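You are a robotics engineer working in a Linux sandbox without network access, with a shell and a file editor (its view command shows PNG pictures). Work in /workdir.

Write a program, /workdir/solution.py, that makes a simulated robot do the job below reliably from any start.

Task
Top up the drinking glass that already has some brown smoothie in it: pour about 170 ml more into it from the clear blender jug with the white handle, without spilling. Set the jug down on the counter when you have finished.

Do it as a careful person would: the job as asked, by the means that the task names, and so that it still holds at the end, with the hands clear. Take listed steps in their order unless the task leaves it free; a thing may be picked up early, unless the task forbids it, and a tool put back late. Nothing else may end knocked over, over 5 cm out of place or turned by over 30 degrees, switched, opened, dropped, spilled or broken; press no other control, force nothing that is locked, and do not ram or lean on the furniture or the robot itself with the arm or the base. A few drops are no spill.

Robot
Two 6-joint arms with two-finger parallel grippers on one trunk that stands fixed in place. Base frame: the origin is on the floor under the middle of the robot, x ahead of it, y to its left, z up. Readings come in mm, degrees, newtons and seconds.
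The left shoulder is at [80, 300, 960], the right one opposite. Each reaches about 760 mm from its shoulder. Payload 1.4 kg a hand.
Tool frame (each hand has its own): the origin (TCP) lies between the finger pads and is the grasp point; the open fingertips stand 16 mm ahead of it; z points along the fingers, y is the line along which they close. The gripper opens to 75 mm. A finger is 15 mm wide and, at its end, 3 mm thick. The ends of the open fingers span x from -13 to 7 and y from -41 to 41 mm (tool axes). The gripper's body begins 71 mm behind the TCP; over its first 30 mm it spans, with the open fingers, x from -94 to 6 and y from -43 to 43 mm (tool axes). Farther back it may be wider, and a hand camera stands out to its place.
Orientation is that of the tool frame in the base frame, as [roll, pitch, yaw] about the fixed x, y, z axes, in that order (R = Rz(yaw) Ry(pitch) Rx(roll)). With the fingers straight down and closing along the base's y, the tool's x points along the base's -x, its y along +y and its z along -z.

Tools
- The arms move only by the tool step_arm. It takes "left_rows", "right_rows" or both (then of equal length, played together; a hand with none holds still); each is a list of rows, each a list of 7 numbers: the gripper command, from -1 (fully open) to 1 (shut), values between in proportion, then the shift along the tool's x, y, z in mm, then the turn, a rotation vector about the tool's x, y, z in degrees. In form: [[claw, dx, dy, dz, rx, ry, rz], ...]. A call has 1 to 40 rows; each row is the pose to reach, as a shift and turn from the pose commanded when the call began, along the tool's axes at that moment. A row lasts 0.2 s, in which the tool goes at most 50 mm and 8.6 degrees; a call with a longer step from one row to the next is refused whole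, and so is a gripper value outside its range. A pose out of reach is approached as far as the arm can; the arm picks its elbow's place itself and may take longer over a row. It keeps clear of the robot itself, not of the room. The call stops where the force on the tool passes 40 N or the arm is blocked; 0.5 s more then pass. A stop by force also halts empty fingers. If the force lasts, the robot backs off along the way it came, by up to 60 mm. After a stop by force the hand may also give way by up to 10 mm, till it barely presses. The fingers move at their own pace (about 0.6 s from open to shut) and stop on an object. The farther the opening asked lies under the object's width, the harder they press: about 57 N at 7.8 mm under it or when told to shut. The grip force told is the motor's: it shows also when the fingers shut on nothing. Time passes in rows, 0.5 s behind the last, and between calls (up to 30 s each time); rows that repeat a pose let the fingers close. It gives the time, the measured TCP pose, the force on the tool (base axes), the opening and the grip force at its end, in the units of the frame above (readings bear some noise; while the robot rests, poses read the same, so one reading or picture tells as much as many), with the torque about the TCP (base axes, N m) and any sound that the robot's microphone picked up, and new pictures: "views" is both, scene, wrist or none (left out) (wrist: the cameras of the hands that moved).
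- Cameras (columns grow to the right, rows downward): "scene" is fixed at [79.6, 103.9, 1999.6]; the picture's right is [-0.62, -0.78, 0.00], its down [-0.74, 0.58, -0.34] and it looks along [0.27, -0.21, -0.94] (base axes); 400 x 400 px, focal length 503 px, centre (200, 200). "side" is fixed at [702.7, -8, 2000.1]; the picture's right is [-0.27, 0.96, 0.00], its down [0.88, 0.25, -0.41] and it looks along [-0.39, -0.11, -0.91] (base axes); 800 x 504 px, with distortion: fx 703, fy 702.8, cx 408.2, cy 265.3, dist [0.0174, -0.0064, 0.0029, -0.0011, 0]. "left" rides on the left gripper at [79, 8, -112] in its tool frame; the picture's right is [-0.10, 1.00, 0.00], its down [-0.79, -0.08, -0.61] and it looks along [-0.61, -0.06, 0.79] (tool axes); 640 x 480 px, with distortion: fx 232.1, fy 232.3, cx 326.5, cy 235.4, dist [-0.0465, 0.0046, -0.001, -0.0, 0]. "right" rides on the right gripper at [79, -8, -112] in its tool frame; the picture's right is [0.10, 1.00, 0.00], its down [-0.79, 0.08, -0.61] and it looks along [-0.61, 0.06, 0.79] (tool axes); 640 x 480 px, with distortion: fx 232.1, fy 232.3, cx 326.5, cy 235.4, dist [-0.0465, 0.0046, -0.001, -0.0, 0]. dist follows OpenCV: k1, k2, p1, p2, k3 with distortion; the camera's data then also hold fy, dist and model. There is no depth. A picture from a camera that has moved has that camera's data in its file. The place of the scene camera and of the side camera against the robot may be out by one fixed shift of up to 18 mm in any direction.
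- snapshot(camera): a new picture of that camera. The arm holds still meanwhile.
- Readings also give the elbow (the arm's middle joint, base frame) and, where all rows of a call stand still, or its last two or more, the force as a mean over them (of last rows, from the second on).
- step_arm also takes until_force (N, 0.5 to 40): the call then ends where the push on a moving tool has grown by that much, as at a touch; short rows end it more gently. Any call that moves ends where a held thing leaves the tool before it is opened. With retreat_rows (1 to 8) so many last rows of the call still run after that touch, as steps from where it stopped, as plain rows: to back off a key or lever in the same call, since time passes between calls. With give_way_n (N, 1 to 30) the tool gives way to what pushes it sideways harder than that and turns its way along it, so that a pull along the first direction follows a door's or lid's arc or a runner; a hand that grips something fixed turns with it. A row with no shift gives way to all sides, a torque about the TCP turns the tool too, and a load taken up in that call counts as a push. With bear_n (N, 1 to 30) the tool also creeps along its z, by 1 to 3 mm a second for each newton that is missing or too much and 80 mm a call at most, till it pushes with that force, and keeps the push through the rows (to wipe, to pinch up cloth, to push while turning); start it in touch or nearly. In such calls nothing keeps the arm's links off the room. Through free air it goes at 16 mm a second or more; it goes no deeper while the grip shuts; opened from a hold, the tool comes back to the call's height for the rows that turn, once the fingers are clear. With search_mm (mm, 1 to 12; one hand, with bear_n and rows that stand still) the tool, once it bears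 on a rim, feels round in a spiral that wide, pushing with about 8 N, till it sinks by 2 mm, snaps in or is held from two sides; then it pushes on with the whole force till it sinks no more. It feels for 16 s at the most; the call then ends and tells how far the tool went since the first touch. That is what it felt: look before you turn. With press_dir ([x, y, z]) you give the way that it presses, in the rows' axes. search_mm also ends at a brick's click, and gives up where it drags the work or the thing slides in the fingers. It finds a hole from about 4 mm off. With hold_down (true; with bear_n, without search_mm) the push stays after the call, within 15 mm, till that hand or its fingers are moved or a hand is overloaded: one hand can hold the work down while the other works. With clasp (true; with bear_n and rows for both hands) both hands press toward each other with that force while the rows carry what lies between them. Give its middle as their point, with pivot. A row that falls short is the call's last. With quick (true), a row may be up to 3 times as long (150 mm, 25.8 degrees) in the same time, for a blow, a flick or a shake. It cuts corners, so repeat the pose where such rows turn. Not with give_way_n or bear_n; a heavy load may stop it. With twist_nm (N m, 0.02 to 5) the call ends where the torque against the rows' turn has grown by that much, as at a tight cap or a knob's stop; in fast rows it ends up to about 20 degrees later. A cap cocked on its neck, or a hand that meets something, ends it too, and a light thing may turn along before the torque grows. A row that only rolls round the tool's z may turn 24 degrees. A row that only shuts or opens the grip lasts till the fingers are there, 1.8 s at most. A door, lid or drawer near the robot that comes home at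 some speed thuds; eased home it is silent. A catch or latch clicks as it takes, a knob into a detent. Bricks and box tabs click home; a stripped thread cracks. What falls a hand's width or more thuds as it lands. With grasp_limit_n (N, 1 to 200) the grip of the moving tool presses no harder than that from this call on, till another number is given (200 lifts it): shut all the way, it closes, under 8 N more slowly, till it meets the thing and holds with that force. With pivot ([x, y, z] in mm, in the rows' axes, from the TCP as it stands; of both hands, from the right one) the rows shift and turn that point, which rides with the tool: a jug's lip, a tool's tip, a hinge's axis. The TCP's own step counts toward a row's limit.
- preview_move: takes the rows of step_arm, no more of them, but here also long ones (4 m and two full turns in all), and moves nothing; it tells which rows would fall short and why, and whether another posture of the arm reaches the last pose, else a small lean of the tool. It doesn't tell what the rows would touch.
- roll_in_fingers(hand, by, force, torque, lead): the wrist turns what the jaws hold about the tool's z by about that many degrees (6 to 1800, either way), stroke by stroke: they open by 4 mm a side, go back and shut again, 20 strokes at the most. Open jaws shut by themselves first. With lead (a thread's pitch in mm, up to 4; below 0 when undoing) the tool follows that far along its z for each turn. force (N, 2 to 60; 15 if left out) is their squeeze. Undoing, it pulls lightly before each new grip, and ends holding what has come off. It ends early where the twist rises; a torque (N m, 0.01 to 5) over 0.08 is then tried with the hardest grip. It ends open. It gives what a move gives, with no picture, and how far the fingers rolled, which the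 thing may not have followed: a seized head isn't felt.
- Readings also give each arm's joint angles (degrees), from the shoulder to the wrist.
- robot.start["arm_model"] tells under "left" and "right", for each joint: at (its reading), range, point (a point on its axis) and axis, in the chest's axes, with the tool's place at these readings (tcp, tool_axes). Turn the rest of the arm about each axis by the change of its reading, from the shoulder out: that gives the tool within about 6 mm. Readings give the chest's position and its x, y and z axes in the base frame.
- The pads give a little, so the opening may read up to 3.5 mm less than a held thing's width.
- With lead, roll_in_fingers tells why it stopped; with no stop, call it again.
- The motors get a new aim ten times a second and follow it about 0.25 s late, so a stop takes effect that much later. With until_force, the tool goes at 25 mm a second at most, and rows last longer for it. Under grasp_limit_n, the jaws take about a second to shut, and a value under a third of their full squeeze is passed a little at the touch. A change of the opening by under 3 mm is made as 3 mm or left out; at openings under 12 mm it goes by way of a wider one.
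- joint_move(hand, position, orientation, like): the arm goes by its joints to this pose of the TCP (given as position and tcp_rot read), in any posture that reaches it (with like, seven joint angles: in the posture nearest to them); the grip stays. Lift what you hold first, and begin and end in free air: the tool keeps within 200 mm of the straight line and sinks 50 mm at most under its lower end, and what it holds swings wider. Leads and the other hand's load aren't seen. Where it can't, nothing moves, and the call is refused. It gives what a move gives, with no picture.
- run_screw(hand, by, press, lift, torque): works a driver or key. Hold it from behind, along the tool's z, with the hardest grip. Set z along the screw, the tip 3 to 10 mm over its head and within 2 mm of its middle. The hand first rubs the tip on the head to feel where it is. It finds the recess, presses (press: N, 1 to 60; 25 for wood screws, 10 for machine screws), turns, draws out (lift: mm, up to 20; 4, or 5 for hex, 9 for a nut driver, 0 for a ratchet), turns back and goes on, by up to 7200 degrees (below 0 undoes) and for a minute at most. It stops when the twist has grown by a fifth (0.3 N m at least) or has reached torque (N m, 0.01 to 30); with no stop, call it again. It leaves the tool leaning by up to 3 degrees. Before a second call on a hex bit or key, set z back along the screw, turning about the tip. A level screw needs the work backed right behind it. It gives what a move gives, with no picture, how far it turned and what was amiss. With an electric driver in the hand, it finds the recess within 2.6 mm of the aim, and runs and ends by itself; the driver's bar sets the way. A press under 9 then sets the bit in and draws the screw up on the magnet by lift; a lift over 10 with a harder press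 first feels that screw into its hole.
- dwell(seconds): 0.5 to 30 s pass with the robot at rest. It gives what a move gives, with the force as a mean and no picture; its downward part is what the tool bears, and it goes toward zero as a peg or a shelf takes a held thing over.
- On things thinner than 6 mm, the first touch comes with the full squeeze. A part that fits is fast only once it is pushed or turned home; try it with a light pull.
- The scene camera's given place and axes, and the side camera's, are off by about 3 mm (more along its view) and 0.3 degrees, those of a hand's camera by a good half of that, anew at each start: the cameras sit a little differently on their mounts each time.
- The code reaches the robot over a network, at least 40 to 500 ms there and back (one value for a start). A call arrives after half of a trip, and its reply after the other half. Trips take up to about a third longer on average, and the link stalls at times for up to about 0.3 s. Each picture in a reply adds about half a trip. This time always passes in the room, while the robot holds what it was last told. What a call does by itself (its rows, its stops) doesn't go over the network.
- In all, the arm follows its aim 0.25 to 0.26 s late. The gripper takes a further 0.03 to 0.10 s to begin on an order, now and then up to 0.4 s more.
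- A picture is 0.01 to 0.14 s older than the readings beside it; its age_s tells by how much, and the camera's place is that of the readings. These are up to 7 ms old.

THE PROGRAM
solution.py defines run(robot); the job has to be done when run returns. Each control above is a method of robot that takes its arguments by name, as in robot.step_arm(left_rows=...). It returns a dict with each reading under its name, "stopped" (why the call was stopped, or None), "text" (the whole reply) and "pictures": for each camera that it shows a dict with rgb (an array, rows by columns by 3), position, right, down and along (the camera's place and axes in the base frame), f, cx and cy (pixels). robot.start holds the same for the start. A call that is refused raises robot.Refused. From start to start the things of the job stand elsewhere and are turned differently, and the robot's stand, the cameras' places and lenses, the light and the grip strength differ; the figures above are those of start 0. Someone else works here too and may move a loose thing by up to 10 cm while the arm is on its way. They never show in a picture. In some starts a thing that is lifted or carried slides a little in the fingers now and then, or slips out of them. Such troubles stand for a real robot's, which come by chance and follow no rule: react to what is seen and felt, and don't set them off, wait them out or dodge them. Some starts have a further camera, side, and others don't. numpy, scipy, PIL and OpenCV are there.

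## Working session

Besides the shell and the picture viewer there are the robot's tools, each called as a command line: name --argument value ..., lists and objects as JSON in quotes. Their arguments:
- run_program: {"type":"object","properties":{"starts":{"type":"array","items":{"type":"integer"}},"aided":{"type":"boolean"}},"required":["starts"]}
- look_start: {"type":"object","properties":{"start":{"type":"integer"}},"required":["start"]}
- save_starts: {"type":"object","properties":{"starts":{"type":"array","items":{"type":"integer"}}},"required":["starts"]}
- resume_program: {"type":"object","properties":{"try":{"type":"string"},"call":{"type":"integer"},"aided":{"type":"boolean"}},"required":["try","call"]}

Start 0 reads:
t: 0.0
left_position: [317.6, 300.6, 1030.8]
left_tcp_rot: [-179.7, 3.0, 180.0]
left_ft_force: [-0.9, 0.4, 0.2]
left_moment: [-0.04, -0.03, -0.01]
left_finger_gap: 74.9
left_grasp_force: 0.1
left_joint angles: [-0.3, 4.7, 0.0, 87.6, 84.7, 89.6, -0.2]
left_elbow: [102.2, 300.0, 1223.0]
right_position: [236.9, -463.0, 1034.2]
right_tcp_rot: [-179.5, 0.0, 179.8]
right_ft_force: [0.3, -0.3, 0.1]
right_moment: [0.02, -0.01, 0.01]
right_finger_gap: 74.9
right_grasp_force: 0.1
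right_joint angles: [-36.2, 1.4, 0.0, 90.8, 87.5, 90.4, -36.0]
right_elbow: [81.0, -315.1, 1224.1]
chest position: [0.0, 0.1, 960.0]
chest axes: [[1.0, 0.0, 0.0], [0.0, 1.0, 0.0], [0.0, 0.0, 1.0]]
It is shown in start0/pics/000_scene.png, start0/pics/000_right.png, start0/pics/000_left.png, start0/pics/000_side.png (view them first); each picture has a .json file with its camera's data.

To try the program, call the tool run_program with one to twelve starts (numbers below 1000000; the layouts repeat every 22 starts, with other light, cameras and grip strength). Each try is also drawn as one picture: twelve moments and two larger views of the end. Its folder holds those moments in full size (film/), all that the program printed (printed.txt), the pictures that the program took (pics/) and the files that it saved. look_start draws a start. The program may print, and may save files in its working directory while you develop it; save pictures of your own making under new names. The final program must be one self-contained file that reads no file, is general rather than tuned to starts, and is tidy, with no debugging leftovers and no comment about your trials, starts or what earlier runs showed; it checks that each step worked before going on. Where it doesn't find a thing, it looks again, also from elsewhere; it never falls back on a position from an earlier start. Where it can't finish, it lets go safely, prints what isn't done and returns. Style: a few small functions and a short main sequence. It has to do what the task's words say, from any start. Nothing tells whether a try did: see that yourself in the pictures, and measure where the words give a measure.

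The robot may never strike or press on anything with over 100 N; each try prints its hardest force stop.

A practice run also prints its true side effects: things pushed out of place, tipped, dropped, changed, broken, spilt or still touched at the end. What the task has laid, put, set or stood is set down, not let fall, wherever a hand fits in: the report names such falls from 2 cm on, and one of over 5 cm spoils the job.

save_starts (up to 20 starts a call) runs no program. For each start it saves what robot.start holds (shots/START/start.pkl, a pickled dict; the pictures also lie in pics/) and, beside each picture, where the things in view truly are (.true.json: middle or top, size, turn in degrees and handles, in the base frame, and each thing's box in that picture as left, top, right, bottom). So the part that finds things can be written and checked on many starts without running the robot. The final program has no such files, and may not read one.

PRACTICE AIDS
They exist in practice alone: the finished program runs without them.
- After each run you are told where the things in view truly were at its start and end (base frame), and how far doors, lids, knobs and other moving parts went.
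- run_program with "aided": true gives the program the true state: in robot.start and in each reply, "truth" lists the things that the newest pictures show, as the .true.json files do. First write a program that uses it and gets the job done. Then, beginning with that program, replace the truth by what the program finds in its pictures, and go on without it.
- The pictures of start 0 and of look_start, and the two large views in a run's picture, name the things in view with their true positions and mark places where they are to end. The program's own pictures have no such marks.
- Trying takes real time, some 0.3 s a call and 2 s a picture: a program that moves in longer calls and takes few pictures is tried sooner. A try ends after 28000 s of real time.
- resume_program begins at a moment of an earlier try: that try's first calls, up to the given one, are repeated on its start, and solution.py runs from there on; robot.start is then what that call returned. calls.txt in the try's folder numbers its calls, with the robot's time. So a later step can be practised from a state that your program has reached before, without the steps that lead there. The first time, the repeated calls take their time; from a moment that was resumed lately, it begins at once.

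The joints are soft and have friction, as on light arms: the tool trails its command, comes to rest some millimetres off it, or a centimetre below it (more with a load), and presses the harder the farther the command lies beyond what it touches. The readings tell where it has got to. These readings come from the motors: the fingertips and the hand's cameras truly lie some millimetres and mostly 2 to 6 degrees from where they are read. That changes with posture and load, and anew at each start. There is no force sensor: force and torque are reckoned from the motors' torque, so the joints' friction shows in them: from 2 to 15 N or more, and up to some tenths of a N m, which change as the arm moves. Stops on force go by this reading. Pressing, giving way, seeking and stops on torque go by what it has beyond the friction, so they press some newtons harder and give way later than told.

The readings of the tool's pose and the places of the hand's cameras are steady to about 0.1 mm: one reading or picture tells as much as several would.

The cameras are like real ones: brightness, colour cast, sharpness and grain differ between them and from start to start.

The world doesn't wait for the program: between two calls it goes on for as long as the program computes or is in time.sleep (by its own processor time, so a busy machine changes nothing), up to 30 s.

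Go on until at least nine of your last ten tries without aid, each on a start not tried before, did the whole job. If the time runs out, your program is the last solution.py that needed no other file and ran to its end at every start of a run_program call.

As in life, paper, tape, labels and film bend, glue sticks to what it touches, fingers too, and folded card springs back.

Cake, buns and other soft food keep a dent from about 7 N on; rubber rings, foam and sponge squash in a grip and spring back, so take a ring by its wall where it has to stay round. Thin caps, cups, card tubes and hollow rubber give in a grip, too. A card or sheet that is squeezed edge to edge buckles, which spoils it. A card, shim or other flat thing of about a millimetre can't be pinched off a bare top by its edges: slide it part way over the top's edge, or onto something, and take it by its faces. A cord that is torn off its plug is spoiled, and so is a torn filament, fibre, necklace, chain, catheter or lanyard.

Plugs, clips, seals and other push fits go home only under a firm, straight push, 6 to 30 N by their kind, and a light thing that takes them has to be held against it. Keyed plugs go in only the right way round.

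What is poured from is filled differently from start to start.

```bash
cd /workdir; ls -laR . | head -50; cat start0/pics/*.json; nproc; free -g; python3 -c "import cv2, scipy, numpy; print(cv2.__version__, scipy.__version__, numpy.__version__)"; pip list 2>/dev/null
```

```text
.:
total 16
drwxr-xr-x  4 agent agent 4096 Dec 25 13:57 .
drwxr-xr-x 22 root  root  4096 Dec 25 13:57 ..
drwxr-xr-x  2 agent agent 4096 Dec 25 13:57 pics
drwxr-xr-x  3 agent agent 4096 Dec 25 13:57 start0

./pics:
total 8
drwxr-xr-x 2 agent agent 4096 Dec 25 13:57 .
drwxr-xr-x 4 agent agent 4096 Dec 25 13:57 ..

./start0:
total 12
drwxr-xr-x 3 agent agent 4096 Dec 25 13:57 .
drwxr-xr-x 4 agent agent 4096 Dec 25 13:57 ..
drwxr-xr-x 2 agent agent 4096 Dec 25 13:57 pics

./start0/pics:
total 1764
drwxr-xr-x 2 agent agent   4096 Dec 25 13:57 .
drwxr-xr-x 3 agent agent   4096 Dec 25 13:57 ..
-rw-r--r-- 1 agent agent    273 Jan  1  1970 000_left.json
-rw-r--r-- 1 agent agent 474724 Jan  1  1970 000_left.png
-rw-r--r-- 1 agent agent    270 Jan  1  1970 000_right.json
-rw-r--r-- 1 agent agent 392952 Jan  1  1970 000_right.png
-rw-r--r-- 1 agent agent    194 Jan  1  1970 000_scene.json
-rw-r--r-- 1 agent agent 284519 Jan  1  1970 000_scene.png
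-rw-r--r-- 1 agent agent    273 Jan  1  1970 000_side.json
-rw-r--r-- 1 agent agent 626599 Jan  1  1970 000_side.png
{"position": [233.0, 309.6, 1139.1], "right": [0.0973, 0.9953, -0.0002], "down": [0.754, -0.0735, 0.6527], "along": [0.6496, -0.0636, -0.7576], "f": 232.1, "cx": 326.5, "cy": 235.4, "fy": 232.3, "dist": [-0.0465, 0.0046, -0.001, -0.0, 0], "model": "radial", "age_s": 0.039}{"position": [158.3, -469.6, 1146.6], "right": [-0.0932, 0.9956, -0.0084], "down": [0.787, 0.0789, 0.612], "along": [0.61, 0.0504, -0.7908], "f": 232.1, "cx": 326.5, "cy": 235.4, "fy": 232.3, "dist": [-0.0465, 0.0046, -0.001, -0.0, 0], "model": "radial", "age_s": 0.037}{"position": [79.6, 103.9, 1999.6], "right": [-0.62, -0.7846, 0.0], "down": [-0.7379, 0.5832, -0.3397], "along": [0.2665, -0.2106, -0.9405], "f": 502.8, "cx": 200.0, "cy": 200.0, "age_s": 0.028}{"position": [702.7, -8.0, 2000.1], "right": [-0.2695, 0.963, 0.0], "down": [0.8794, 0.2461, -0.4077], "along": [-0.3926, -0.1099, -0.9131], "f": 703.0, "cx": 408.2, "cy": 265.3, "fy": 702.8, "dist": [0.0174, -0.0064, 0.0029, -0.0011, 0], "model": "radial", "age_s": 0.026}2
               total        used        free      shared  buff/cache   available
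Mem:               3           0           3           0           0           3
Swap:              0           0           0
4.12.0 1.16.1 2.3.5
```

View /workdir/start0/pics/000_scene.png

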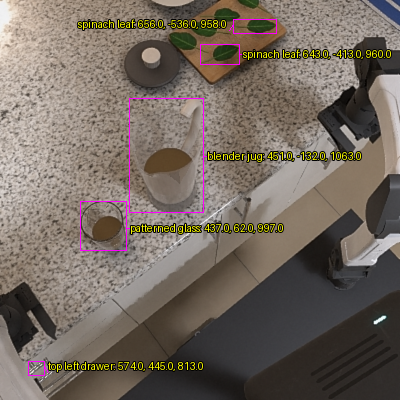

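View /workdir/start0/pics/000_side.png

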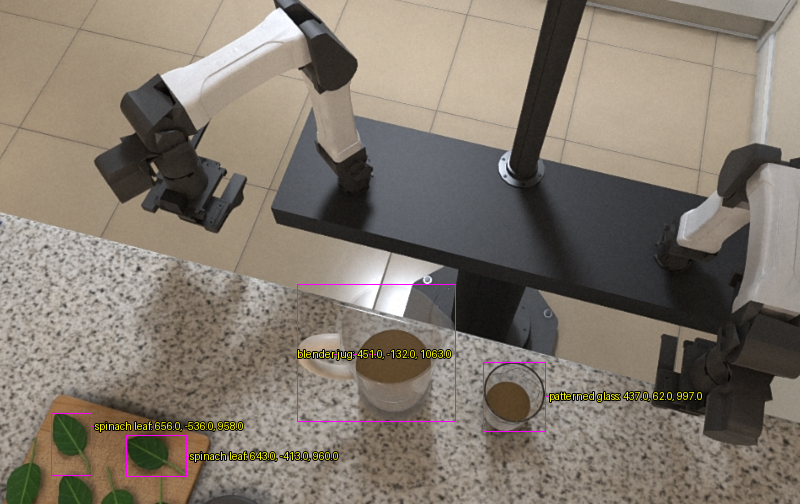

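View /workdir/start0/pics/000_left.png

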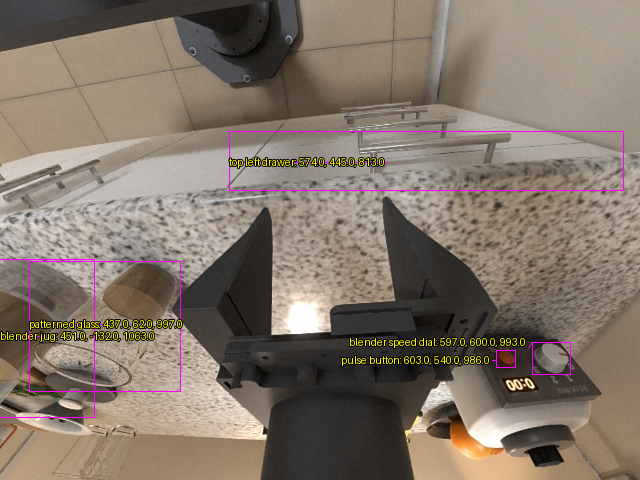

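View /workdir/start0/pics/000_right.png

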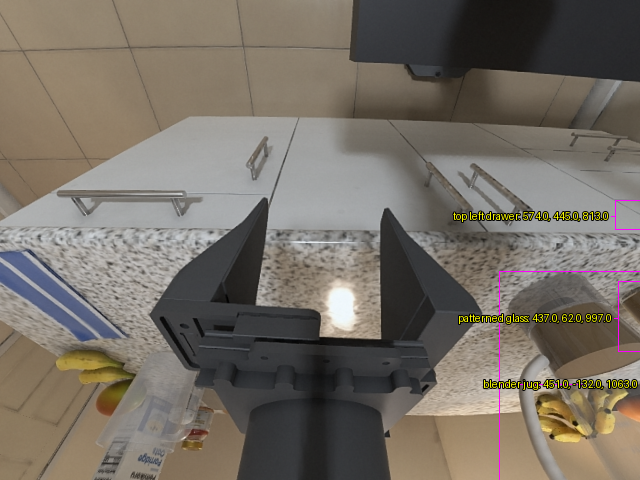

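save_starts --starts '[0,1,2,3,4,5,6,7,8,9,10,11,12,13,14,15,16,17,18,19]'

```text
shots/0: start.pkl, pics/000_scene.true.json, pics/000_right.true.json, pics/000_left.true.json, pics/000_side.true.json
shots/1: start.pkl, pics/000_scene.true.json, pics/000_right.true.json, pics/000_left.true.json
shots/2: start.pkl, pics/000_scene.true.json, pics/000_right.true.json, pics/000_left.true.json
shots/3: start.pkl, pics/000_scene.true.json, pics/000_right.true.json, pics/000_left.true.json, pics/000_side.true.json
shots/4: start.pkl, pics/000_scene.true.json, pics/000_right.true.json, pics/000_left.true.json, pics/000_side.true.json
shots/5: start.pkl, pics/000_scene.true.json, pics/000_right.true.json, pics/000_left.true.json, pics/000_side.true.json
shots/6: start.pkl, pics/000_scene.true.json, pics/000_right.true.json, pics/000_left.true.json, pics/000_side.true.json
shots/7: start.pkl, pics/000_scene.true.json, pics/000_right.true.json, pics/000_left.true.json, pics/000_side.true.json
shots/8: start.pkl, pics/000_scene.true.json, pics/000_right.true.json, pics/000_left.true.json, pics/000_side.true.json
shots/9: start.pkl, pics/000_scene.true.json, pics/000_right.true.json, pics/000_left.true.json, pics/000_side.true.json
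shots/10: start.pkl, pics/000_scene.true.json, pics/000_right.true.json, pics/000_left.true.json, pics/000_side.true.json
shots/11: start.pkl, pics/000_scene.true.json, pics/000_right.true.json, pics/000_left.true.json, pics/000_side.true.json
shots/12: start.pkl, pics/000_scene.true.json, pics/000_right.true.json, pics/000_left.true.json, pics/000_side.true.json
shots/13: start.pkl, pics/000_scene.true.json, pics/000_right.true.json, pics/000_left.true.json, pics/000_side.true.json
shots/14: start.pkl, pics/000_scene.true.json, pics/000_right.true.json, pics/000_left.true.json, pics/000_side.true.json
shots/15: start.pkl, pics/000_scene.true.json, pics/000_right.true.json, pics/000_left.true.json, pics/000_side.true.json
shots/16: start.pkl, pics/000_scene.true.json, pics/000_right.true.json, pics/000_left.true.json
shots/17: start.pkl, pics/000_scene.true.json, pics/000_right.true.json, pics/000_left.true.json, pics/000_side.true.json
shots/18: start.pkl, pics/000_scene.true.json, pics/000_right.true.json, pics/000_left.true.json, pics/000_side.true.json
shots/19: start.pkl, pics/000_scene.true.json, pics/000_right.true.json, pics/000_left.true.json
```

save_starts --starts '[20,21,22,23,24,25,26,27,28,29,30,31,32,33,34,35,36,37,38,39]'

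```text
shots/20: start.pkl, pics/000_scene.true.json, pics/000_right.true.json, pics/000_left.true.json, pics/000_side.true.json
shots/21: start.pkl, pics/000_scene.true.json, pics/000_right.true.json, pics/000_left.true.json
shots/22: start.pkl, pics/000_scene.true.json, pics/000_right.true.json, pics/000_left.true.json, pics/000_side.true.json
shots/23: start.pkl, pics/000_scene.true.json, pics/000_right.true.json, pics/000_left.true.json
shots/24: start.pkl, pics/000_scene.true.json, pics/000_right.true.json, pics/000_left.true.json
shots/25: start.pkl, pics/000_scene.true.json, pics/000_right.true.json, pics/000_left.true.json
shots/26: start.pkl, pics/000_scene.true.json, pics/000_right.true.json, pics/000_left.true.json, pics/000_side.true.json
shots/27: start.pkl, pics/000_scene.true.json, pics/000_right.true.json, pics/000_left.true.json, pics/000_side.true.json
shots/28: start.pkl, pics/000_scene.true.json, pics/000_right.true.json, pics/000_left.true.json, pics/000_side.true.json
shots/29: start.pkl, pics/000_scene.true.json, pics/000_right.true.json, pics/000_left.true.json
shots/30: start.pkl, pics/000_scene.true.json, pics/000_right.true.json, pics/000_left.true.json, pics/000_side.true.json
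shots/31: start.pkl, pics/000_scene.true.json, pics/000_right.true.json, pics/000_left.true.json
shots/32: start.pkl, pics/000_scene.true.json, pics/000_right.true.json, pics/000_left.true.json
shots/33: start.pkl, pics/000_scene.true.json, pics/000_right.true.json, pics/000_left.true.json, pics/000_side.true.json
shots/34: start.pkl, pics/000_scene.true.json, pics/000_right.true.json, pics/000_left.true.json, pics/000_side.true.json
shots/35: start.pkl, pics/000_scene.true.json, pics/000_right.true.json, pics/000_left.true.json, pics/000_side.true.json
shots/36: start.pkl, pics/000_scene.true.json, pics/000_right.true.json, pics/000_left.true.json, pics/000_side.true.json
shots/37: start.pkl, pics/000_scene.true.json, pics/000_right.true.json, pics/000_left.true.json, pics/000_side.true.json
shots/38: start.pkl, pics/000_scene.true.json, pics/000_right.true.json, pics/000_left.true.json, pics/000_side.true.json
shots/39: start.pkl, pics/000_scene.true.json, pics/000_right.true.json, pics/000_left.true.json
```

```bash
cd /workdir; ls shots/0 shots/0/pics; for c in scene side left right; do cat shots/0/pics/000_$c.true.json; echo; done; python3 -c "
import pickle
d=pickle.load(open('shots/0/start.pkl','rb'))
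for k,v in d.items():
    if k=='pictures':
        for c,p in v.items(): print(c,{a:(b.shape if a=='rgb' else b) for a,b in p.items()})
    else: print(k,repr(v))
"
```

```text
shots/0:
pics
start.pkl

shots/0/pics:
000_left.json
000_left.png
000_left.true.json
000_right.json
000_right.png
000_right.true.json
000_scene.json
000_scene.png
000_scene.true.json
000_side.json
000_side.png
000_side.true.json
{"time_s": 0.0, "things": [{"name": "blender jug", "centre": [451.0, -132.0, 1063.0], "size": [205.0, 132.0, 245.0], "yaw": 111.0, "tilt": 0, "foot_top_z": [940.0, 1185.0], "handles": [[484.0, -216.0, 1117.0]], "box": [129, 98, 203, 212]}, {"name": "patterned glass", "centre": [437.0, 62.0, 997.0], "size": [84.0, 83.0, 114.0], "yaw": 128.0, "tilt": 0, "foot_top_z": [940.0, 1054.0], "box": [80, 201, 126, 250]}, {"name": "top left drawer", "centre": [574.0, 445.0, 813.0], "handles": [[330.0, 445.0, 832.0]], "moves": "slides", "axis": [-1.0, 0.0, 0.0], "now": 0.0, "shut_open": [0.0, 475.0], "box": [28, 361, 44, 375]}, {"name": "pulse button", "centre": [603.0, 540.0, 986.0], "handles": [[599.0, 540.0, 986.0]], "moves": "slides", "axis": [1.0, 0.0, 0.0], "now": -0.0, "shut_open": [0.0, 4.0]}, {"name": "blender speed dial", "centre": [597.0, 600.0, 993.0], "handles": [[593.0, 600.0, 993.0]], "moves": "turns", "axis": [1.0, 0.0, 0.0], "pivot": [606.0, 600.0, 993.0], "now": 0.0, "shut_open": [0.0, 135.0]}, {"name": "spinach leaf", "centre": [643.0, -413.0, 960.0], "size": [105.0, 44.0, 9.0], "yaw": -101.0, "tilt": 1, "foot_top_z": [954.0, 965.0], "box": [200, 44, 239, 64]}, {"name": "spinach leaf", "centre": [656.0, -536.0, 958.0], "size": [110.0, 44.0, 5.0], "yaw": -124.0, "tilt": 1, "foot_top_z": [954.0, 962.0], "box": [233, 19, 276, 33]}]}
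{"time_s": 0.0, "things": [{"name": "blender jug", "centre": [451.0, -132.0, 1063.0], "size": [205.0, 132.0, 245.0], "yaw": 111.0, "tilt": 0, "foot_top_z": [940.0, 1185.0], "handles": [[484.0, -216.0, 1117.0]], "box": [297, 284, 455, 421]}, {"name": "patterned glass", "centre": [437.0, 62.0, 997.0], "size": [84.0, 83.0, 114.0], "yaw": 128.0, "tilt": 0, "foot_top_z": [940.0, 1054.0], "box": [483, 362, 545, 431]}, {"name": "top left drawer", "centre": [574.0, 445.0, 813.0], "handles": [[330.0, 445.0, 832.0]], "moves": "slides", "axis": [-1.0, 0.0, 0.0], "now": 0.0, "shut_open": [0.0, 475.0]}, {"name": "pulse button", "centre": [603.0, 540.0, 986.0], "handles": [[599.0, 540.0, 986.0]], "moves": "slides", "axis": [1.0, 0.0, 0.0], "now": -0.0, "shut_open": [0.0, 4.0]}, {"name": "blender speed dial", "centre": [597.0, 600.0, 993.0], "handles": [[593.0, 600.0, 993.0]], "moves": "turns", "axis": [1.0, 0.0, 0.0], "pivot": [606.0, 600.0, 993.0], "now": 0.0, "shut_open": [0.0, 135.0]}, {"name": "spinach leaf", "centre": [643.0, -413.0, 960.0], "size": [105.0, 44.0, 9.0], "yaw": -101.0, "tilt": 1, "foot_top_z": [954.0, 965.0], "box": [126, 435, 186, 476]}, {"name": "spinach leaf", "centre": [656.0, -536.0, 958.0], "size": [110.0, 44.0, 5.0], "yaw": -124.0, "tilt": 1, "foot_top_z": [954.0, 962.0], "box": [51, 413, 91, 475]}]}
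{"time_s": 0.0, "things": [{"name": "blender jug", "centre": [451.0, -132.0, 1063.0], "size": [205.0, 132.0, 245.0], "yaw": 111.0, "tilt": 0, "foot_top_z": [940.0, 1185.0], "handles": [[484.0, -216.0, 1117.0]], "box": [-12, 259, 94, 417]}, {"name": "patterned glass", "centre": [437.0, 62.0, 997.0], "size": [84.0, 83.0, 114.0], "yaw": 128.0, "tilt": 0, "foot_top_z": [940.0, 1054.0], "box": [29, 261, 180, 391]}, {"name": "top left drawer", "centre": [574.0, 445.0, 813.0], "handles": [[330.0, 445.0, 832.0]], "moves": "slides", "axis": [-1.0, 0.0, 0.0], "now": 0.0, "shut_open": [0.0, 475.0], "box": [229, 131, 623, 190]}, {"name": "pulse button", "centre": [603.0, 540.0, 986.0], "handles": [[599.0, 540.0, 986.0]], "moves": "slides", "axis": [1.0, 0.0, 0.0], "now": -0.0, "shut_open": [0.0, 4.0], "box": [496, 350, 515, 367]}, {"name": "blender speed dial", "centre": [597.0, 600.0, 993.0], "handles": [[593.0, 600.0, 993.0]], "moves": "turns", "axis": [1.0, 0.0, 0.0], "pivot": [606.0, 600.0, 993.0], "now": 0.0, "shut_open": [0.0, 135.0], "box": [532, 342, 570, 374]}, {"name": "spinach leaf", "centre": [643.0, -413.0, 960.0], "size": [105.0, 44.0, 9.0], "yaw": -101.0, "tilt": 1, "foot_top_z": [954.0, 965.0]}, {"name": "spinach leaf", "centre": [656.0, -536.0, 958.0], "size": [110.0, 44.0, 5.0], "yaw": -124.0, "tilt": 1, "foot_top_z": [954.0, 962.0]}]}
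{"time_s": 0.0, "things": [{"name": "blender jug", "centre": [451.0, -132.0, 1063.0], "size": [205.0, 132.0, 245.0], "yaw": 111.0, "tilt": 0, "foot_top_z": [940.0, 1185.0], "handles": [[484.0, -216.0, 1117.0]], "box": [499, 271, 665, 492]}, {"name": "patterned glass", "centre": [437.0, 62.0, 997.0], "size": [84.0, 83.0, 114.0], "yaw": 128.0, "tilt": 0, "foot_top_z": [940.0, 1054.0], "box": [618, 281, 665, 351]}, {"name": "top left drawer", "centre": [574.0, 445.0, 813.0], "handles": [[330.0, 445.0, 832.0]], "moves": "slides", "axis": [-1.0, 0.0, 0.0], "now": 0.0, "shut_open": [0.0, 475.0], "box": [615, 200, 665, 229]}, {"name": "pulse button", "centre": [603.0, 540.0, 986.0], "handles": [[599.0, 540.0, 986.0]], "moves": "slides", "axis": [1.0, 0.0, 0.0], "now": -0.0, "shut_open": [0.0, 4.0]}, {"name": "blender speed dial", "centre": [597.0, 600.0, 993.0], "handles": [[593.0, 600.0, 993.0]], "moves": "turns", "axis": [1.0, 0.0, 0.0], "pivot": [606.0, 600.0, 993.0], "now": 0.0, "shut_open": [0.0, 135.0]}, {"name": "spinach leaf", "centre": [643.0, -413.0, 960.0], "size": [105.0, 44.0, 9.0], "yaw": -101.0, "tilt": 1, "foot_top_z": [954.0, 965.0]}, {"name": "spinach leaf", "centre": [656.0, -536.0, 958.0], "size": [110.0, 44.0, 5.0], "yaw": -124.0, "tilt": 1, "foot_top_z": [954.0, 962.0]}]}
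stopped None
text 't: 0.0\nleft_position: [317.6, 300.6, 1030.8]\nleft_tcp_rot: [-179.7, 3.0, 180.0]\nleft_ft_force: [-0.9, 0.4, 0.2]\nleft_moment: [-0.04, -0.03, -0.01]\nleft_finger_gap: 74.9\nleft_grasp_force: 0.1\nleft_joint angles: [-0.3, 4.7, 0.0, 87.6, 84.7, 89.6, -0.2]\nleft_elbow: [102.2, 300.0, 1223.0]\nright_position: [236.9, -463.0, 1034.2]\nright_tcp_rot: [-179.5, 0.0, 179.8]\nright_ft_force: [0.3, -0.3, 0.1]\nright_moment: [0.02, -0.01, 0.01]\nright_finger_gap: 74.9\nright_grasp_force: 0.1\nright_joint angles: [-36.2, 1.4, 0.0, 90.8, 87.5, 90.4, -36.0]\nright_elbow: [81.0, -315.1, 1224.1]\nchest position: [0.0, 0.1, 960.0]\nchest axes: [[1.0, 0.0, 0.0], [0.0, 1.0, 0.0], [0.0, 0.0, 1.0]]'
t 0.0
left_position [317.6, 300.6, 1030.8]
left_tcp_rot [-179.7, 3.0, 180.0]
left_ft_force [-0.9, 0.4, 0.2]
left_moment [-0.04, -0.03, -0.01]
left_finger_gap 74.9
left_grasp_force 0.1
left_joint angles [-0.3, 4.7, 0.0, 87.6, 84.7, 89.6, -0.2]
left_elbow [102.2, 300.0, 1223.0]
right_position [236.9, -463.0, 1034.2]
right_tcp_rot [-179.5, 0.0, 179.8]
right_ft_force [0.3, -0.3, 0.1]
right_moment [0.02, -0.01, 0.01]
right_finger_gap 74.9
right_grasp_force 0.1
right_joint angles [-36.2, 1.4, 0.0, 90.8, 87.5, 90.4, -36.0]
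right_elbow [81.0, -315.1, 1224.1]
chest position [0.0, 0.1, 960.0]
chest axes [[1.0, 0.0, 0.0], [0.0, 1.0, 0.0], [0.0, 0.0, 1.0]]
scene {'position': array([  79.6,  103.9, 1999.6]), 'right': array([-0.62  , -0.7846,  0.    ]), 'down': array([-0.7379,  0.5832, -0.3397]), 'along': array([ 0.2665, -0.2106, -0.9405]), 'f': 502.8, 'cx': 200.0, 'cy': 200.0, 'age_s': 0.028, 'rgb': (400, 400, 3)}
right {'position': array([ 158.3, -469.6, 1146.6]), 'right': array([-0.0932,  0.9956, -0.0084]), 'down': array([0.787 , 0.0789, 0.612 ]), 'along': array([ 0.61  ,  0.0504, -0.7908]), 'f': 232.1, 'cx': 326.5, 'cy': 235.4, 'fy': 232.3, 'dist': array([-0.0465,  0.0046, -0.001 , -0.    ,  0.    ]), 'model': 'radial', 'age_s': 0.037, 'rgb': (480, 640, 3)}
left {'position': array([ 233. ,  309.6, 1139.1]), 'right': array([ 9.730e-02,  9.953e-01, -2.000e-04]), 'down': array([ 0.754 , -0.0735,  0.6527]), 'along': array([ 0.6496, -0.0636, -0.7576]), 'f': 232.1, 'cx': 326.5, 'cy': 235.4, 'fy': 232.3, 'dist': array([-0.0465,  0.0046, -0.001 , -0.    ,  0.    ]), 'model': 'radial', 'age_s': 0.039, 'rgb': (480, 640, 3)}
side {'position': array([ 702.7,   -8. , 2000.1]), 'right': array([-0.2695,  0.963 ,  0.    ]), 'down': array([ 0.8794,  0.2461, -0.4077]), 'along': array([-0.3926, -0.1099, -0.9131]), 'f': 703.0, 'cx': 408.2, 'cy': 265.3, 'fy': 702.8, 'dist': array([ 0.0174, -0.0064,  0.0029, -0.0011,  0.    ]), 'model': 'radial', 'age_s': 0.026, 'rgb': (504, 800, 3)}
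arm_model {'left': {'at': [-0.29, 4.75, 0.0, 87.59, 84.68, 89.65, -0.25], 'range': [[-148.0, 173.0], [-88.0, 118.0], [0.0, 0.0], [2.0, 175.0], [-88.0, 88.0], [2.0, 178.0], [-118.0, 118.0]], 'point': [[60.0, 300.0, -40.9], [80.0, 300.1, 0.0], [80.0, 300.1, 0.0], [101.8, 300.2, 263.1], [349.1, 301.4, 313.1], [392.4, 301.7, 241.2], [354.8, 301.3, 203.9]], 'axis': [[0.0, 0.0, -1.0], [-0.005, 1.0, 0.0], [0.0, 0.0, 0.0], [-0.005, 1.0, 0.0], [-0.005, 1.0, 0.0], [0.9986, 0.005, 0.0521], [-0.0521, 0.0059, 0.9986]], 'slides': [False, False, False, False, False, False, False], 'tcp': [317.7, 300.5, 70.8], 'tool_axes': [[-0.9986, -0.0007, -0.0521], [-0.0004, 1.0, -0.0059], [0.0521, -0.0059, -0.9986]]}, 'right': {'at': [-36.18, 1.36, 0.0, 90.8, 87.52, 90.4, -35.98], 'range': [[-148.0, 173.0], [-88.0, 118.0], [0.0, 0.0], [2.0, 175.0], [-88.0, 88.0], [2.0, 178.0], [-118.0, 118.0]], 'point': [[60.0, -300.0, -40.9], [76.2, -311.8, 0.0], [76.2, -311.8, 0.0], [81.2, -315.5, 263.9], [280.7, -461.4, 314.6], [312.9, -485.0, 240.9], [281.0, -461.9, 205.3]], 'axis': [[0.0, 0.0, 1.0], [0.5904, 0.8071, 0.0], [0.0, 0.0, 0.0], [0.5904, 0.8071, 0.0], [0.5904, 0.8071, 0.0], [-0.8071, 0.5904, -0.0056], [0.0004, -0.0089, -1.0]], 'slides': [False, False, False, False, False, False, False], 'tcp': [237.0, -463.0, 74.3], 'tool_axes': [[-1.0, 0.0036, -0.0004], [0.0036, 1.0, -0.0089], [0.0004, -0.0089, -1.0]]}}
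```

```bash
cd /workdir; cat > tab.py <<'E'
import pickle, json, glob, numpy as np
for s in range(40):
    d=pickle.load(open(f'shots/{s}/start.pkl','rb'))
    t=json.load(open(f'shots/{s}/pics/000_scene.true.json'))['things']
    out=f'{s:2d} '
    for th in t:
        if 'jug' in th['name']: out+=f"J{th['centre']} {th['size']} y{th['yaw']} {th['foot_top_z']} h{th['handles']} "
    for th in t:
        if 'glass' in th['name']: out+=f"| {th['name']} {th['centre']} {th['size']} "
    print(out.replace('.0',''))
print()
for s in range(40):
    d=pickle.load(open(f'shots/{s}/start.pkl','rb'))
    t=json.load(open(f'shots/{s}/pics/000_scene.true.json'))['things']
    print(s,d['chest position'],d['left_position'],d['right_position'],d['scene']['position'],d['scene']['f'],d['scene']['rgb'].shape,d['left']['rgb'].shape,d['left']['f'], sorted(set(x['name'] for x in t)))
E
python3 tab.py
```

```text
 0 J[451, -132, 1063] [205, 132, 245] y111 [940, 1185] h[[484, -216, 1117]] | patterned glass [437, 62, 997] [84, 83, 114] 
 1 J[455, -89, 1063] [205, 132, 245] y-155 [940, 1185] h[[537, -51, 1117]] | patterned glass [515, 88, 997] [84, 83, 114] 
 2 J[509, -165, 1063] [205, 132, 245] y91 [940, 1185] h[[511, -256, 1117]] | patterned glass [541, 142, 997] [84, 83, 114] 
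 3 J[521, -297, 1063] [205, 132, 245] y124 [940, 1185] h[[571, -373, 1117]] | patterned glass [547, 56, 997] [84, 83, 114] 
 4 J[522, -184, 1063] [205, 132, 245] y-27 [940, 1185] h[[442, -143, 1117]] | patterned glass [685, 74, 997] [84, 83, 114] 
 5 J[640, -109, 1063] [205, 132, 245] y-102 [940, 1185] h[[659, -21, 1117]] | patterned glass [597, 157, 997] [84, 83, 114] 
 6 J[499, -85, 1063] [205, 132, 245] y-112 [940, 1185] h[[532, 0, 1117]] | patterned glass [467, 123, 997] [84, 83, 114] 
 7 J[583, -163, 1063] [205, 132, 245] y55 [940, 1185] h[[531, -238, 1117]] | patterned glass [698, 181, 997] [84, 83, 114] 
 8 J[572, -111, 1063] [205, 132, 245] y115 [940, 1185] h[[610, -194, 1117]] | patterned glass [646, 198, 997] [84, 83, 114] 
 9 J[499, -82, 1063] [205, 132, 245] y-173 [940, 1185] h[[589, -72, 1117]] | patterned glass [642, 155, 997] [84, 83, 114] 
10 J[489, -174, 1063] [205, 132, 245] y2 [940, 1185] h[[398, -177, 1117]] | patterned glass [557, 82, 997] [84, 83, 114] 
11 J[435, -259, 1063] [205, 132, 245] y-4 [940, 1185] h[[344, -252, 1117]] | patterned glass [638, 80, 997] [84, 83, 114] 
12 J[615, -85, 1063] [205, 132, 245] y15 [940, 1185] h[[527, -109, 1117]] | patterned glass [547, 169, 997] [84, 83, 114] 
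13 J[560, -232, 1063] [205, 132, 245] y-11 [940, 1185] h[[471, -215, 1117]] | patterned glass [595, -14, 997] [84, 83, 114] 
14 J[594, -164, 1063] [205, 132, 245] y-105 [940, 1185] h[[617, -76, 1117]] | patterned glass [587, 124, 997] [84, 83, 114] 
15 J[559, -155, 1063] [205, 132, 245] y85 [940, 1185] h[[551, -246, 1117]] | patterned glass [513, 59, 997] [84, 83, 114] 
16 J[511, -63, 1063] [205, 132, 245] y-2 [940, 1185] h[[420, -61, 1117]] | patterned glass [672, 222, 997] [84, 83, 114] 
17 J[554, -248, 1063] [205, 132, 245] y96 [940, 1185] h[[564, -338, 1117]] | patterned glass [562, 20, 997] [84, 83, 114] 
18 J[492, -135, 1063] [205, 132, 245] y74 [940, 1185] h[[467, -222, 1117]] | patterned glass [646, 254, 997] [84, 83, 114] 
19 J[550, -117, 1063] [205, 132, 245] y7 [940, 1185] h[[460, -128, 1117]] | patterned glass [524, 96, 997] [84, 83, 114] 
20 J[484, -109, 1063] [205, 132, 245] y4 [940, 1185] h[[393, -116, 1117]] | patterned glass [556, 262, 997] [84, 83, 114] 
21 J[493, -170, 1063] [205, 132, 245] y82 [940, 1185] h[[481, -260, 1117]] | patterned glass [627, 173, 997] [84, 83, 114] 
22 J[451, -132, 1063] [205, 132, 245] y111 [940, 1185] h[[484, -216, 1117]] | patterned glass [437, 62, 997] [84, 83, 114] 
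23 J[455, -89, 1063] [205, 132, 245] y-155 [940, 1185] h[[537, -51, 1117]] | patterned glass [515, 88, 997] [84, 83, 114] 
24 J[509, -165, 1063] [205, 132, 245] y91 [940, 1185] h[[511, -256, 1117]] | patterned glass [541, 142, 997] [84, 83, 114] 
25 J[521, -297, 1063] [205, 132, 245] y124 [940, 1185] h[[571, -373, 1117]] | patterned glass [547, 56, 997] [84, 83, 114] 
26 J[522, -184, 1063] [205, 132, 245] y-27 [940, 1185] h[[442, -143, 1117]] | patterned glass [685, 74, 997] [84, 83, 114] 
27 J[640, -109, 1063] [205, 132, 245] y-102 [940, 1185] h[[659, -21, 1117]] | patterned glass [597, 157, 997] [84, 83, 114] 
28 J[499, -85, 1063] [205, 132, 245] y-112 [940, 1185] h[[532, 0, 1117]] | patterned glass [467, 123, 997] [84, 83, 114] 
29 J[583, -163, 1063] [205, 132, 245] y55 [940, 1185] h[[531, -238, 1117]] | patterned glass [698, 181, 997] [84, 83, 114] 
30 J[572, -111, 1063] [205, 132, 245] y115 [940, 1185] h[[610, -194, 1117]] | patterned glass [646, 198, 997] [84, 83, 114] 
31 J[499, -82, 1063] [205, 132, 245] y-173 [940, 1185] h[[589, -72, 1117]] | patterned glass [642, 155, 997] [84, 83, 114] 
32 J[489, -174, 1063] [205, 132, 245] y2 [940, 1185] h[[398, -177, 1117]] | patterned glass [557, 82, 997] [84, 83, 114] 
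33 J[435, -259, 1063] [205, 132, 245] y-4 [940, 1185] h[[344, -252, 1117]] | patterned glass [638, 80, 997] [84, 83, 114] 
34 J[615, -85, 1063] [205, 132, 245] y15 [940, 1185] h[[527, -109, 1117]] | patterned glass [547, 169, 997] [84, 83, 114] 
35 J[560, -232, 1063] [205, 132, 245] y-11 [940, 1185] h[[471, -215, 1117]] | patterned glass [595, -14, 997] [84, 83, 114] 
36 J[594, -164, 1063] [205, 132, 245] y-105 [940, 1185] h[[617, -76, 1117]] | patterned glass [587, 124, 997] [84, 83, 114] 
37 J[559, -155, 1063] [205, 132, 245] y85 [940, 1185] h[[551, -246, 1117]] | patterned glass [513, 59, 997] [84, 83, 114] 
38 J[511, -63, 1063] [205, 132, 245] y-2 [940, 1185] h[[420, -61, 1117]] | patterned glass [672, 222, 997] [84, 83, 114] 
39 J[554, -248, 1063] [205, 132, 245] y96 [940, 1185] h[[564, -338, 1117]] | patterned glass [562, 20, 997] [84, 83, 114] 
Traceback (most recent call last):
  File "/workdir/tab.py", line 15, in <module>
    print(s,d['chest position'],d['left_position'],d['right_position'],d['scene']['position'],d['scene']['f'],d['scene']['rgb'].shape,d['left']['rgb'].shape,d['left']['f'], sorted(set(x['name'] for x in t)))
                                                                       ~^^^^^^^^^
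KeyError: 'scene'
```

```bash
cd /workdir; mkdir -p v; cat > mont.py <<'E'
import pickle, numpy as np, cv2
for k in range(2):
    ims=[]
    for s in range(12*k,12*k+12):
        d=pickle.load(open(f'shots/{s}/start.pkl','rb'))
        im=d['scene']['rgb'][:,:,::-1].copy()
        im=cv2.resize(im,(400,400))
        cv2.putText(im,str(s),(5,25),0,0.8,(0,0,255),2)
        ims.append(im)
    cv2.imwrite(f'v/m{k}.png',np.vstack([np.hstack(ims[i*4:i*4+4]) for i in range(3)]))
E
python3 mont.py
```

```text
Traceback (most recent call last):
  File "/workdir/mont.py", line 6, in <module>
    im=d['scene']['rgb'][:,:,::-1].copy()
       ~^^^^^^^^^
KeyError: 'scene'
```

```bash
cd /workdir; sed -i "s/d\['scene'\]/d['pictures']['scene']/g; s/d\['left'\]/d['pictures']['left']/g" tab.py mont.py; python3 tab.py | tail -40; python3 mont.py
```

```text
0 [0.0, 0.1, 960.0] [317.6, 300.6, 1030.8] [236.9, -463.0, 1034.2] [  79.6  103.9 1999.6] 502.8 (400, 400, 3) (480, 640, 3) 232.1 ['blender jug', 'blender speed dial', 'patterned glass', 'pulse button', 'spinach leaf', 'top left drawer']
1 [-0.1, -0.1, 960.0] [305.3, 300.3, 1033.1] [236.7, -462.0, 1033.7] [ 208.8  -20.1 2059. ] 549.5 (400, 400, 3) (480, 640, 3) 232.1 ['blender base', 'blender jug', 'blender speed dial', 'patterned glass', 'pulse button', 'top left drawer']
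2 [0.1, 0.0, 960.1] [305.2, 300.9, 1033.0] [236.8, -462.5, 1034.4] [ 498.3 -155.1 2078.9] 509.8 (400, 400, 3) (480, 640, 3) 232.1 ['blender jug', 'patterned glass', 'pulse button', 'top left drawer']
3 [-0.0, -0.1, 959.9] [307.4, 300.5, 1032.8] [237.5, -461.1, 1033.7] [ 156.4  123.3 2025.5] 419.6 (400, 400, 3) (480, 640, 3) 232.1 ['blender jug', 'blender speed dial', 'patterned glass', 'pulse button', 'top left drawer']
4 [-0.1, 0.1, 959.9] [306.6, 300.1, 1033.4] [235.3, -461.0, 1034.2] [ 647.3 -676.2 1893.9] 549.5 (400, 400, 3) (480, 640, 3) 232.1 ['blender jug', 'blender speed dial', 'patterned glass', 'pulse button', 'top left drawer']
5 [0.3, -0.1, 959.9] [302.9, 299.6, 891.1] [306.1, -302.6, 884.1] [  31.2   27.3 2276.2] 549.5 (400, 400, 3) (480, 640, 3) 232.1 ['blender jug', 'patterned glass', 'right counter cupboard door']
6 [0.0, 0.1, 960.1] [306.7, 302.5, 1032.3] [236.5, -463.4, 1034.8] [ 188.4 -574.9 1900.3] 549.5 (400, 400, 3) (480, 640, 3) 232.1 ['blender jug', 'dish cloth', 'patterned glass', 'pulse button', 'spinach leaf', 'top left drawer']
7 [0.0, -0.1, 960.2] [305.6, 300.3, 1033.1] [236.4, -462.9, 1034.1] [1048.3   56.4 1928.8] 526.1 (400, 400, 3) (480, 640, 3) 232.1 ['blender jug', 'patterned glass', 'pulse button', 'top left drawer']
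8 [0.0, 0.1, 960.1] [306.8, 300.5, 884.6] [305.8, -297.6, 884.4] [ 205.1  -75.4 2329.1] 549.5 (400, 400, 3) (480, 640, 3) 232.1 ['blender jug', 'patterned glass', 'right counter cupboard door', 'top left drawer']
9 [-0.1, -0.2, 960.1] [305.9, 298.9, 1033.0] [237.4, -464.1, 1035.0] [ 155.5 -494.  1939.5] 549.5 (400, 400, 3) (480, 640, 3) 232.1 ['blender jug', 'dish cloth', 'patterned glass', 'pulse button', 'spinach leaf', 'top left drawer']
10 [-0.0, 0.0, 959.9] [305.2, 302.0, 1032.8] [238.0, -461.4, 1034.3] [ 708.9   23.5 2032. ] 549.5 (400, 400, 3) (480, 640, 3) 232.1 ['blender jug', 'patterned glass', 'pulse button', 'top left drawer']
11 [0.0, 0.0, 960.0] [307.1, 300.1, 1033.4] [236.6, -463.0, 1034.6] [ 300.7 -289.9 2061.2] 499.7 (400, 400, 3) (480, 640, 3) 232.1 ['blender base', 'blender jug', 'blender speed dial', 'patterned glass', 'pulse button', 'spinach leaf', 'top left drawer']
12 [-0.0, 0.1, 960.1] [305.5, 297.7, 1032.5] [236.4, -462.9, 1034.6] [1132.8   63.4 1828.9] 549.5 (400, 400, 3) (480, 640, 3) 232.1 ['blender jug', 'patterned glass', 'pulse button', 'top left drawer']
13 [0.1, 0.1, 960.0] [311.9, 300.5, 1033.2] [238.0, -461.1, 1034.4] [ 797.9 -613.2 1839.2] 549.5 (400, 400, 3) (480, 640, 3) 232.1 ['blender jug', 'patterned glass', 'pulse button', 'top left drawer']
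14 [-0.1, -0.1, 960.1] [306.2, 300.5, 1033.0] [237.0, -460.4, 1033.6] [ 166.7 -514.1 1944.3] 543.6 (400, 400, 3) (480, 640, 3) 232.1 ['blender jug', 'patterned glass', 'pulse button', 'top left drawer']
15 [-0.2, 0.0, 960.2] [306.9, 302.9, 1032.6] [237.0, -461.9, 1033.9] [ 666.1  432.7 1898.5] 549.5 (400, 400, 3) (480, 640, 3) 232.1 ['blender jug', 'patterned glass', 'pulse button', 'top left drawer']
16 [-0.0, -0.2, 960.0] [306.8, 302.0, 1033.2] [235.3, -460.9, 1034.5] [ 483.5 -307.7 2088.8] 549.5 (400, 400, 3) (480, 640, 3) 232.1 ['blender jug', 'patterned glass', 'top left drawer']
17 [-0.1, -0.1, 960.1] [305.1, 300.4, 884.7] [308.2, -300.6, 884.9] [ 121.6   -8.7 2326.1] 549.5 (400, 400, 3) (480, 640, 3) 232.1 ['blender jug', 'patterned glass', 'right counter cupboard door', 'second left drawer', 'top left drawer']
18 [0.1, 0.2, 960.0] [306.3, 300.6, 1032.8] [238.0, -461.2, 1033.8] [ 730.4 -310.4 2043.5] 477.7 (400, 400, 3) (480, 640, 3) 232.1 ['blender jug', 'patterned glass', 'top left drawer']
19 [-0.2, 0.0, 960.0] [305.8, 299.9, 1033.3] [236.7, -462.7, 1033.9] [ 486.3 -304.7 2072.8] 549.5 (400, 400, 3) (480, 640, 3) 232.1 ['blender base', 'blender jug', 'blender speed dial', 'patterned glass', 'pulse button', 'spinach leaf', 'top left drawer']
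20 [-0.1, -0.1, 960.1] [306.1, 300.1, 1033.4] [236.6, -463.3, 1034.9] [1014.6  -30.  1870.6] 549.5 (400, 400, 3) (480, 640, 3) 232.1 ['blender jug', 'dish cloth', 'patterned glass', 'pulse button', 'spinach leaf', 'top left drawer']
21 [-0.0, -0.0, 960.0] [306.5, 298.0, 1033.2] [236.7, -463.0, 1034.8] [ 193.2   18.6 2057.4] 391.5 (400, 400, 3) (480, 640, 3) 232.1 ['blender jug', 'dish cloth', 'patterned glass', 'pulse button', 'spinach leaf', 'top left drawer']
22 [0.1, 0.2, 960.0] [318.4, 299.8, 1032.4] [237.1, -463.0, 1034.6] [ 250.1  443.2 1883.3] 549.5 (400, 400, 3) (480, 640, 3) 232.1 ['blender jug', 'blender speed dial', 'patterned glass', 'pulse button', 'spinach leaf', 'top left drawer']
23 [-0.0, 0.0, 960.0] [305.5, 300.1, 1033.0] [236.8, -462.2, 1034.1] [ 174.1   86.3 2036.7] 460.7 (400, 400, 3) (480, 640, 3) 232.1 ['blender base', 'blender jug', 'blender speed dial', 'patterned glass', 'spinach leaf', 'top left drawer']
24 [-0.0, -0.4, 959.9] [305.2, 301.0, 1033.1] [236.8, -462.7, 1034.5] [ 513.6 -329.  2044.6] 526.0 (400, 400, 3) (480, 640, 3) 232.1 ['blender jug', 'patterned glass', 'pulse button', 'top left drawer']
25 [0.0, 0.1, 960.2] [307.5, 300.7, 1033.2] [236.7, -462.3, 1033.7] [ 302.1 -223.3 2074.7] 417.8 (400, 400, 3) (480, 640, 3) 232.1 ['blender jug', 'blender speed dial', 'patterned glass', 'pulse button', 'top left drawer']
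26 [-0.0, -0.1, 960.0] [306.8, 300.2, 1032.9] [236.3, -459.6, 1034.0] [ 498.1 -658.4 1925.1] 549.5 (400, 400, 3) (480, 640, 3) 232.1 ['blender jug', 'blender speed dial', 'patterned glass', 'top left drawer']
27 [-0.1, 0.0, 960.1] [303.1, 299.6, 889.7] [306.1, -300.7, 884.2] [ 403.7 -513.5 1851.8] 533.7 (400, 400, 3) (480, 640, 3) 232.1 ['blender jug', 'patterned glass', 'right counter cupboard door']
28 [0.1, -0.0, 959.8] [306.5, 300.3, 1032.0] [236.6, -463.3, 1034.5] [ 429.2 -590.6 1921.9] 549.5 (400, 400, 3) (480, 640, 3) 232.1 ['blender jug', 'dish cloth', 'patterned glass', 'pulse button', 'spinach leaf', 'top left drawer']
29 [0.1, 0.1, 960.1] [305.6, 302.3, 1033.1] [236.7, -462.6, 1034.6] [ 383.2  -43.6 2119.2] 549.5 (400, 400, 3) (480, 640, 3) 232.1 ['blender jug', 'patterned glass', 'pulse button', 'top left drawer']
30 [-0.1, -0.0, 959.9] [307.1, 300.4, 884.7] [305.6, -297.3, 884.4] [ 283.9  280.8 1943.5] 490.6 (400, 400, 3) (480, 640, 3) 232.1 ['blender jug', 'patterned glass', 'right counter cupboard door', 'top left drawer']
31 [0.0, 0.1, 960.0] [305.7, 300.2, 1033.2] [237.6, -464.1, 1034.8] [ 336.3  -15.6 2093.1] 549.5 (400, 400, 3) (480, 640, 3) 232.1 ['blender jug', 'dish cloth', 'patterned glass', 'pulse button', 'spinach leaf', 'top left drawer']
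32 [-0.0, -0.1, 960.0] [305.4, 302.2, 1032.6] [238.0, -461.5, 1034.4] [ 393.2  113.3 2065. ] 549.5 (400, 400, 3) (480, 640, 3) 232.1 ['blender jug', 'patterned glass', 'pulse button', 'top left drawer']
33 [0.2, -0.0, 960.0] [307.6, 299.2, 1033.1] [236.8, -462.8, 1034.5] [ 630.1 -858.8 2157.4] 549.5 (400, 400, 3) (480, 640, 3) 232.1 ['blender base', 'blender jug', 'blender speed dial', 'patterned glass', 'pulse button', 'spinach leaf', 'top left drawer']
34 [-0.1, -0.1, 959.9] [305.2, 298.8, 1032.6] [236.6, -462.5, 1034.6] [ 708.3  412.4 1937.3] 493.1 (400, 400, 3) (480, 640, 3) 232.1 ['blender jug', 'patterned glass', 'pulse button', 'top left drawer']
35 [0.1, 0.1, 960.0] [311.8, 302.7, 1032.9] [238.1, -460.9, 1034.4] [ 738.9   34.1 2048.6] 549.5 (400, 400, 3) (480, 640, 3) 232.1 ['blender jug', 'blender speed dial', 'patterned glass', 'pulse button', 'top left drawer']
36 [0.1, 0.0, 959.9] [306.2, 300.3, 1033.1] [237.1, -460.3, 1033.7] [ 826.3 -820.9 2150.8] 549.5 (400, 400, 3) (480, 640, 3) 232.1 ['blender jug', 'patterned glass', 'pulse button', 'top left drawer']
37 [-0.1, -0.2, 960.1] [307.0, 302.3, 1032.9] [238.1, -461.1, 1034.1] [ 620.2  483.  1871.7] 549.5 (400, 400, 3) (480, 640, 3) 232.1 ['blender jug', 'patterned glass', 'pulse button', 'top left drawer']
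38 [-0.1, 0.1, 960.0] [306.7, 298.9, 1033.2] [235.1, -460.8, 1034.4] [1038.4 -104.9 1922.3] 549.5 (400, 400, 3) (480, 640, 3) 232.1 ['blender jug', 'patterned glass', 'top left drawer']
39 [0.1, 0.0, 960.2] [305.2, 298.3, 884.4] [308.1, -298.0, 885.0] [ 261.6   15.  1999.3] 549.5 (400, 400, 3) (480, 640, 3) 232.1 ['blender jug', 'left counter cupboard door', 'patterned glass', 'right counter cupboard door', 'second left drawer', 'top left drawer']
```

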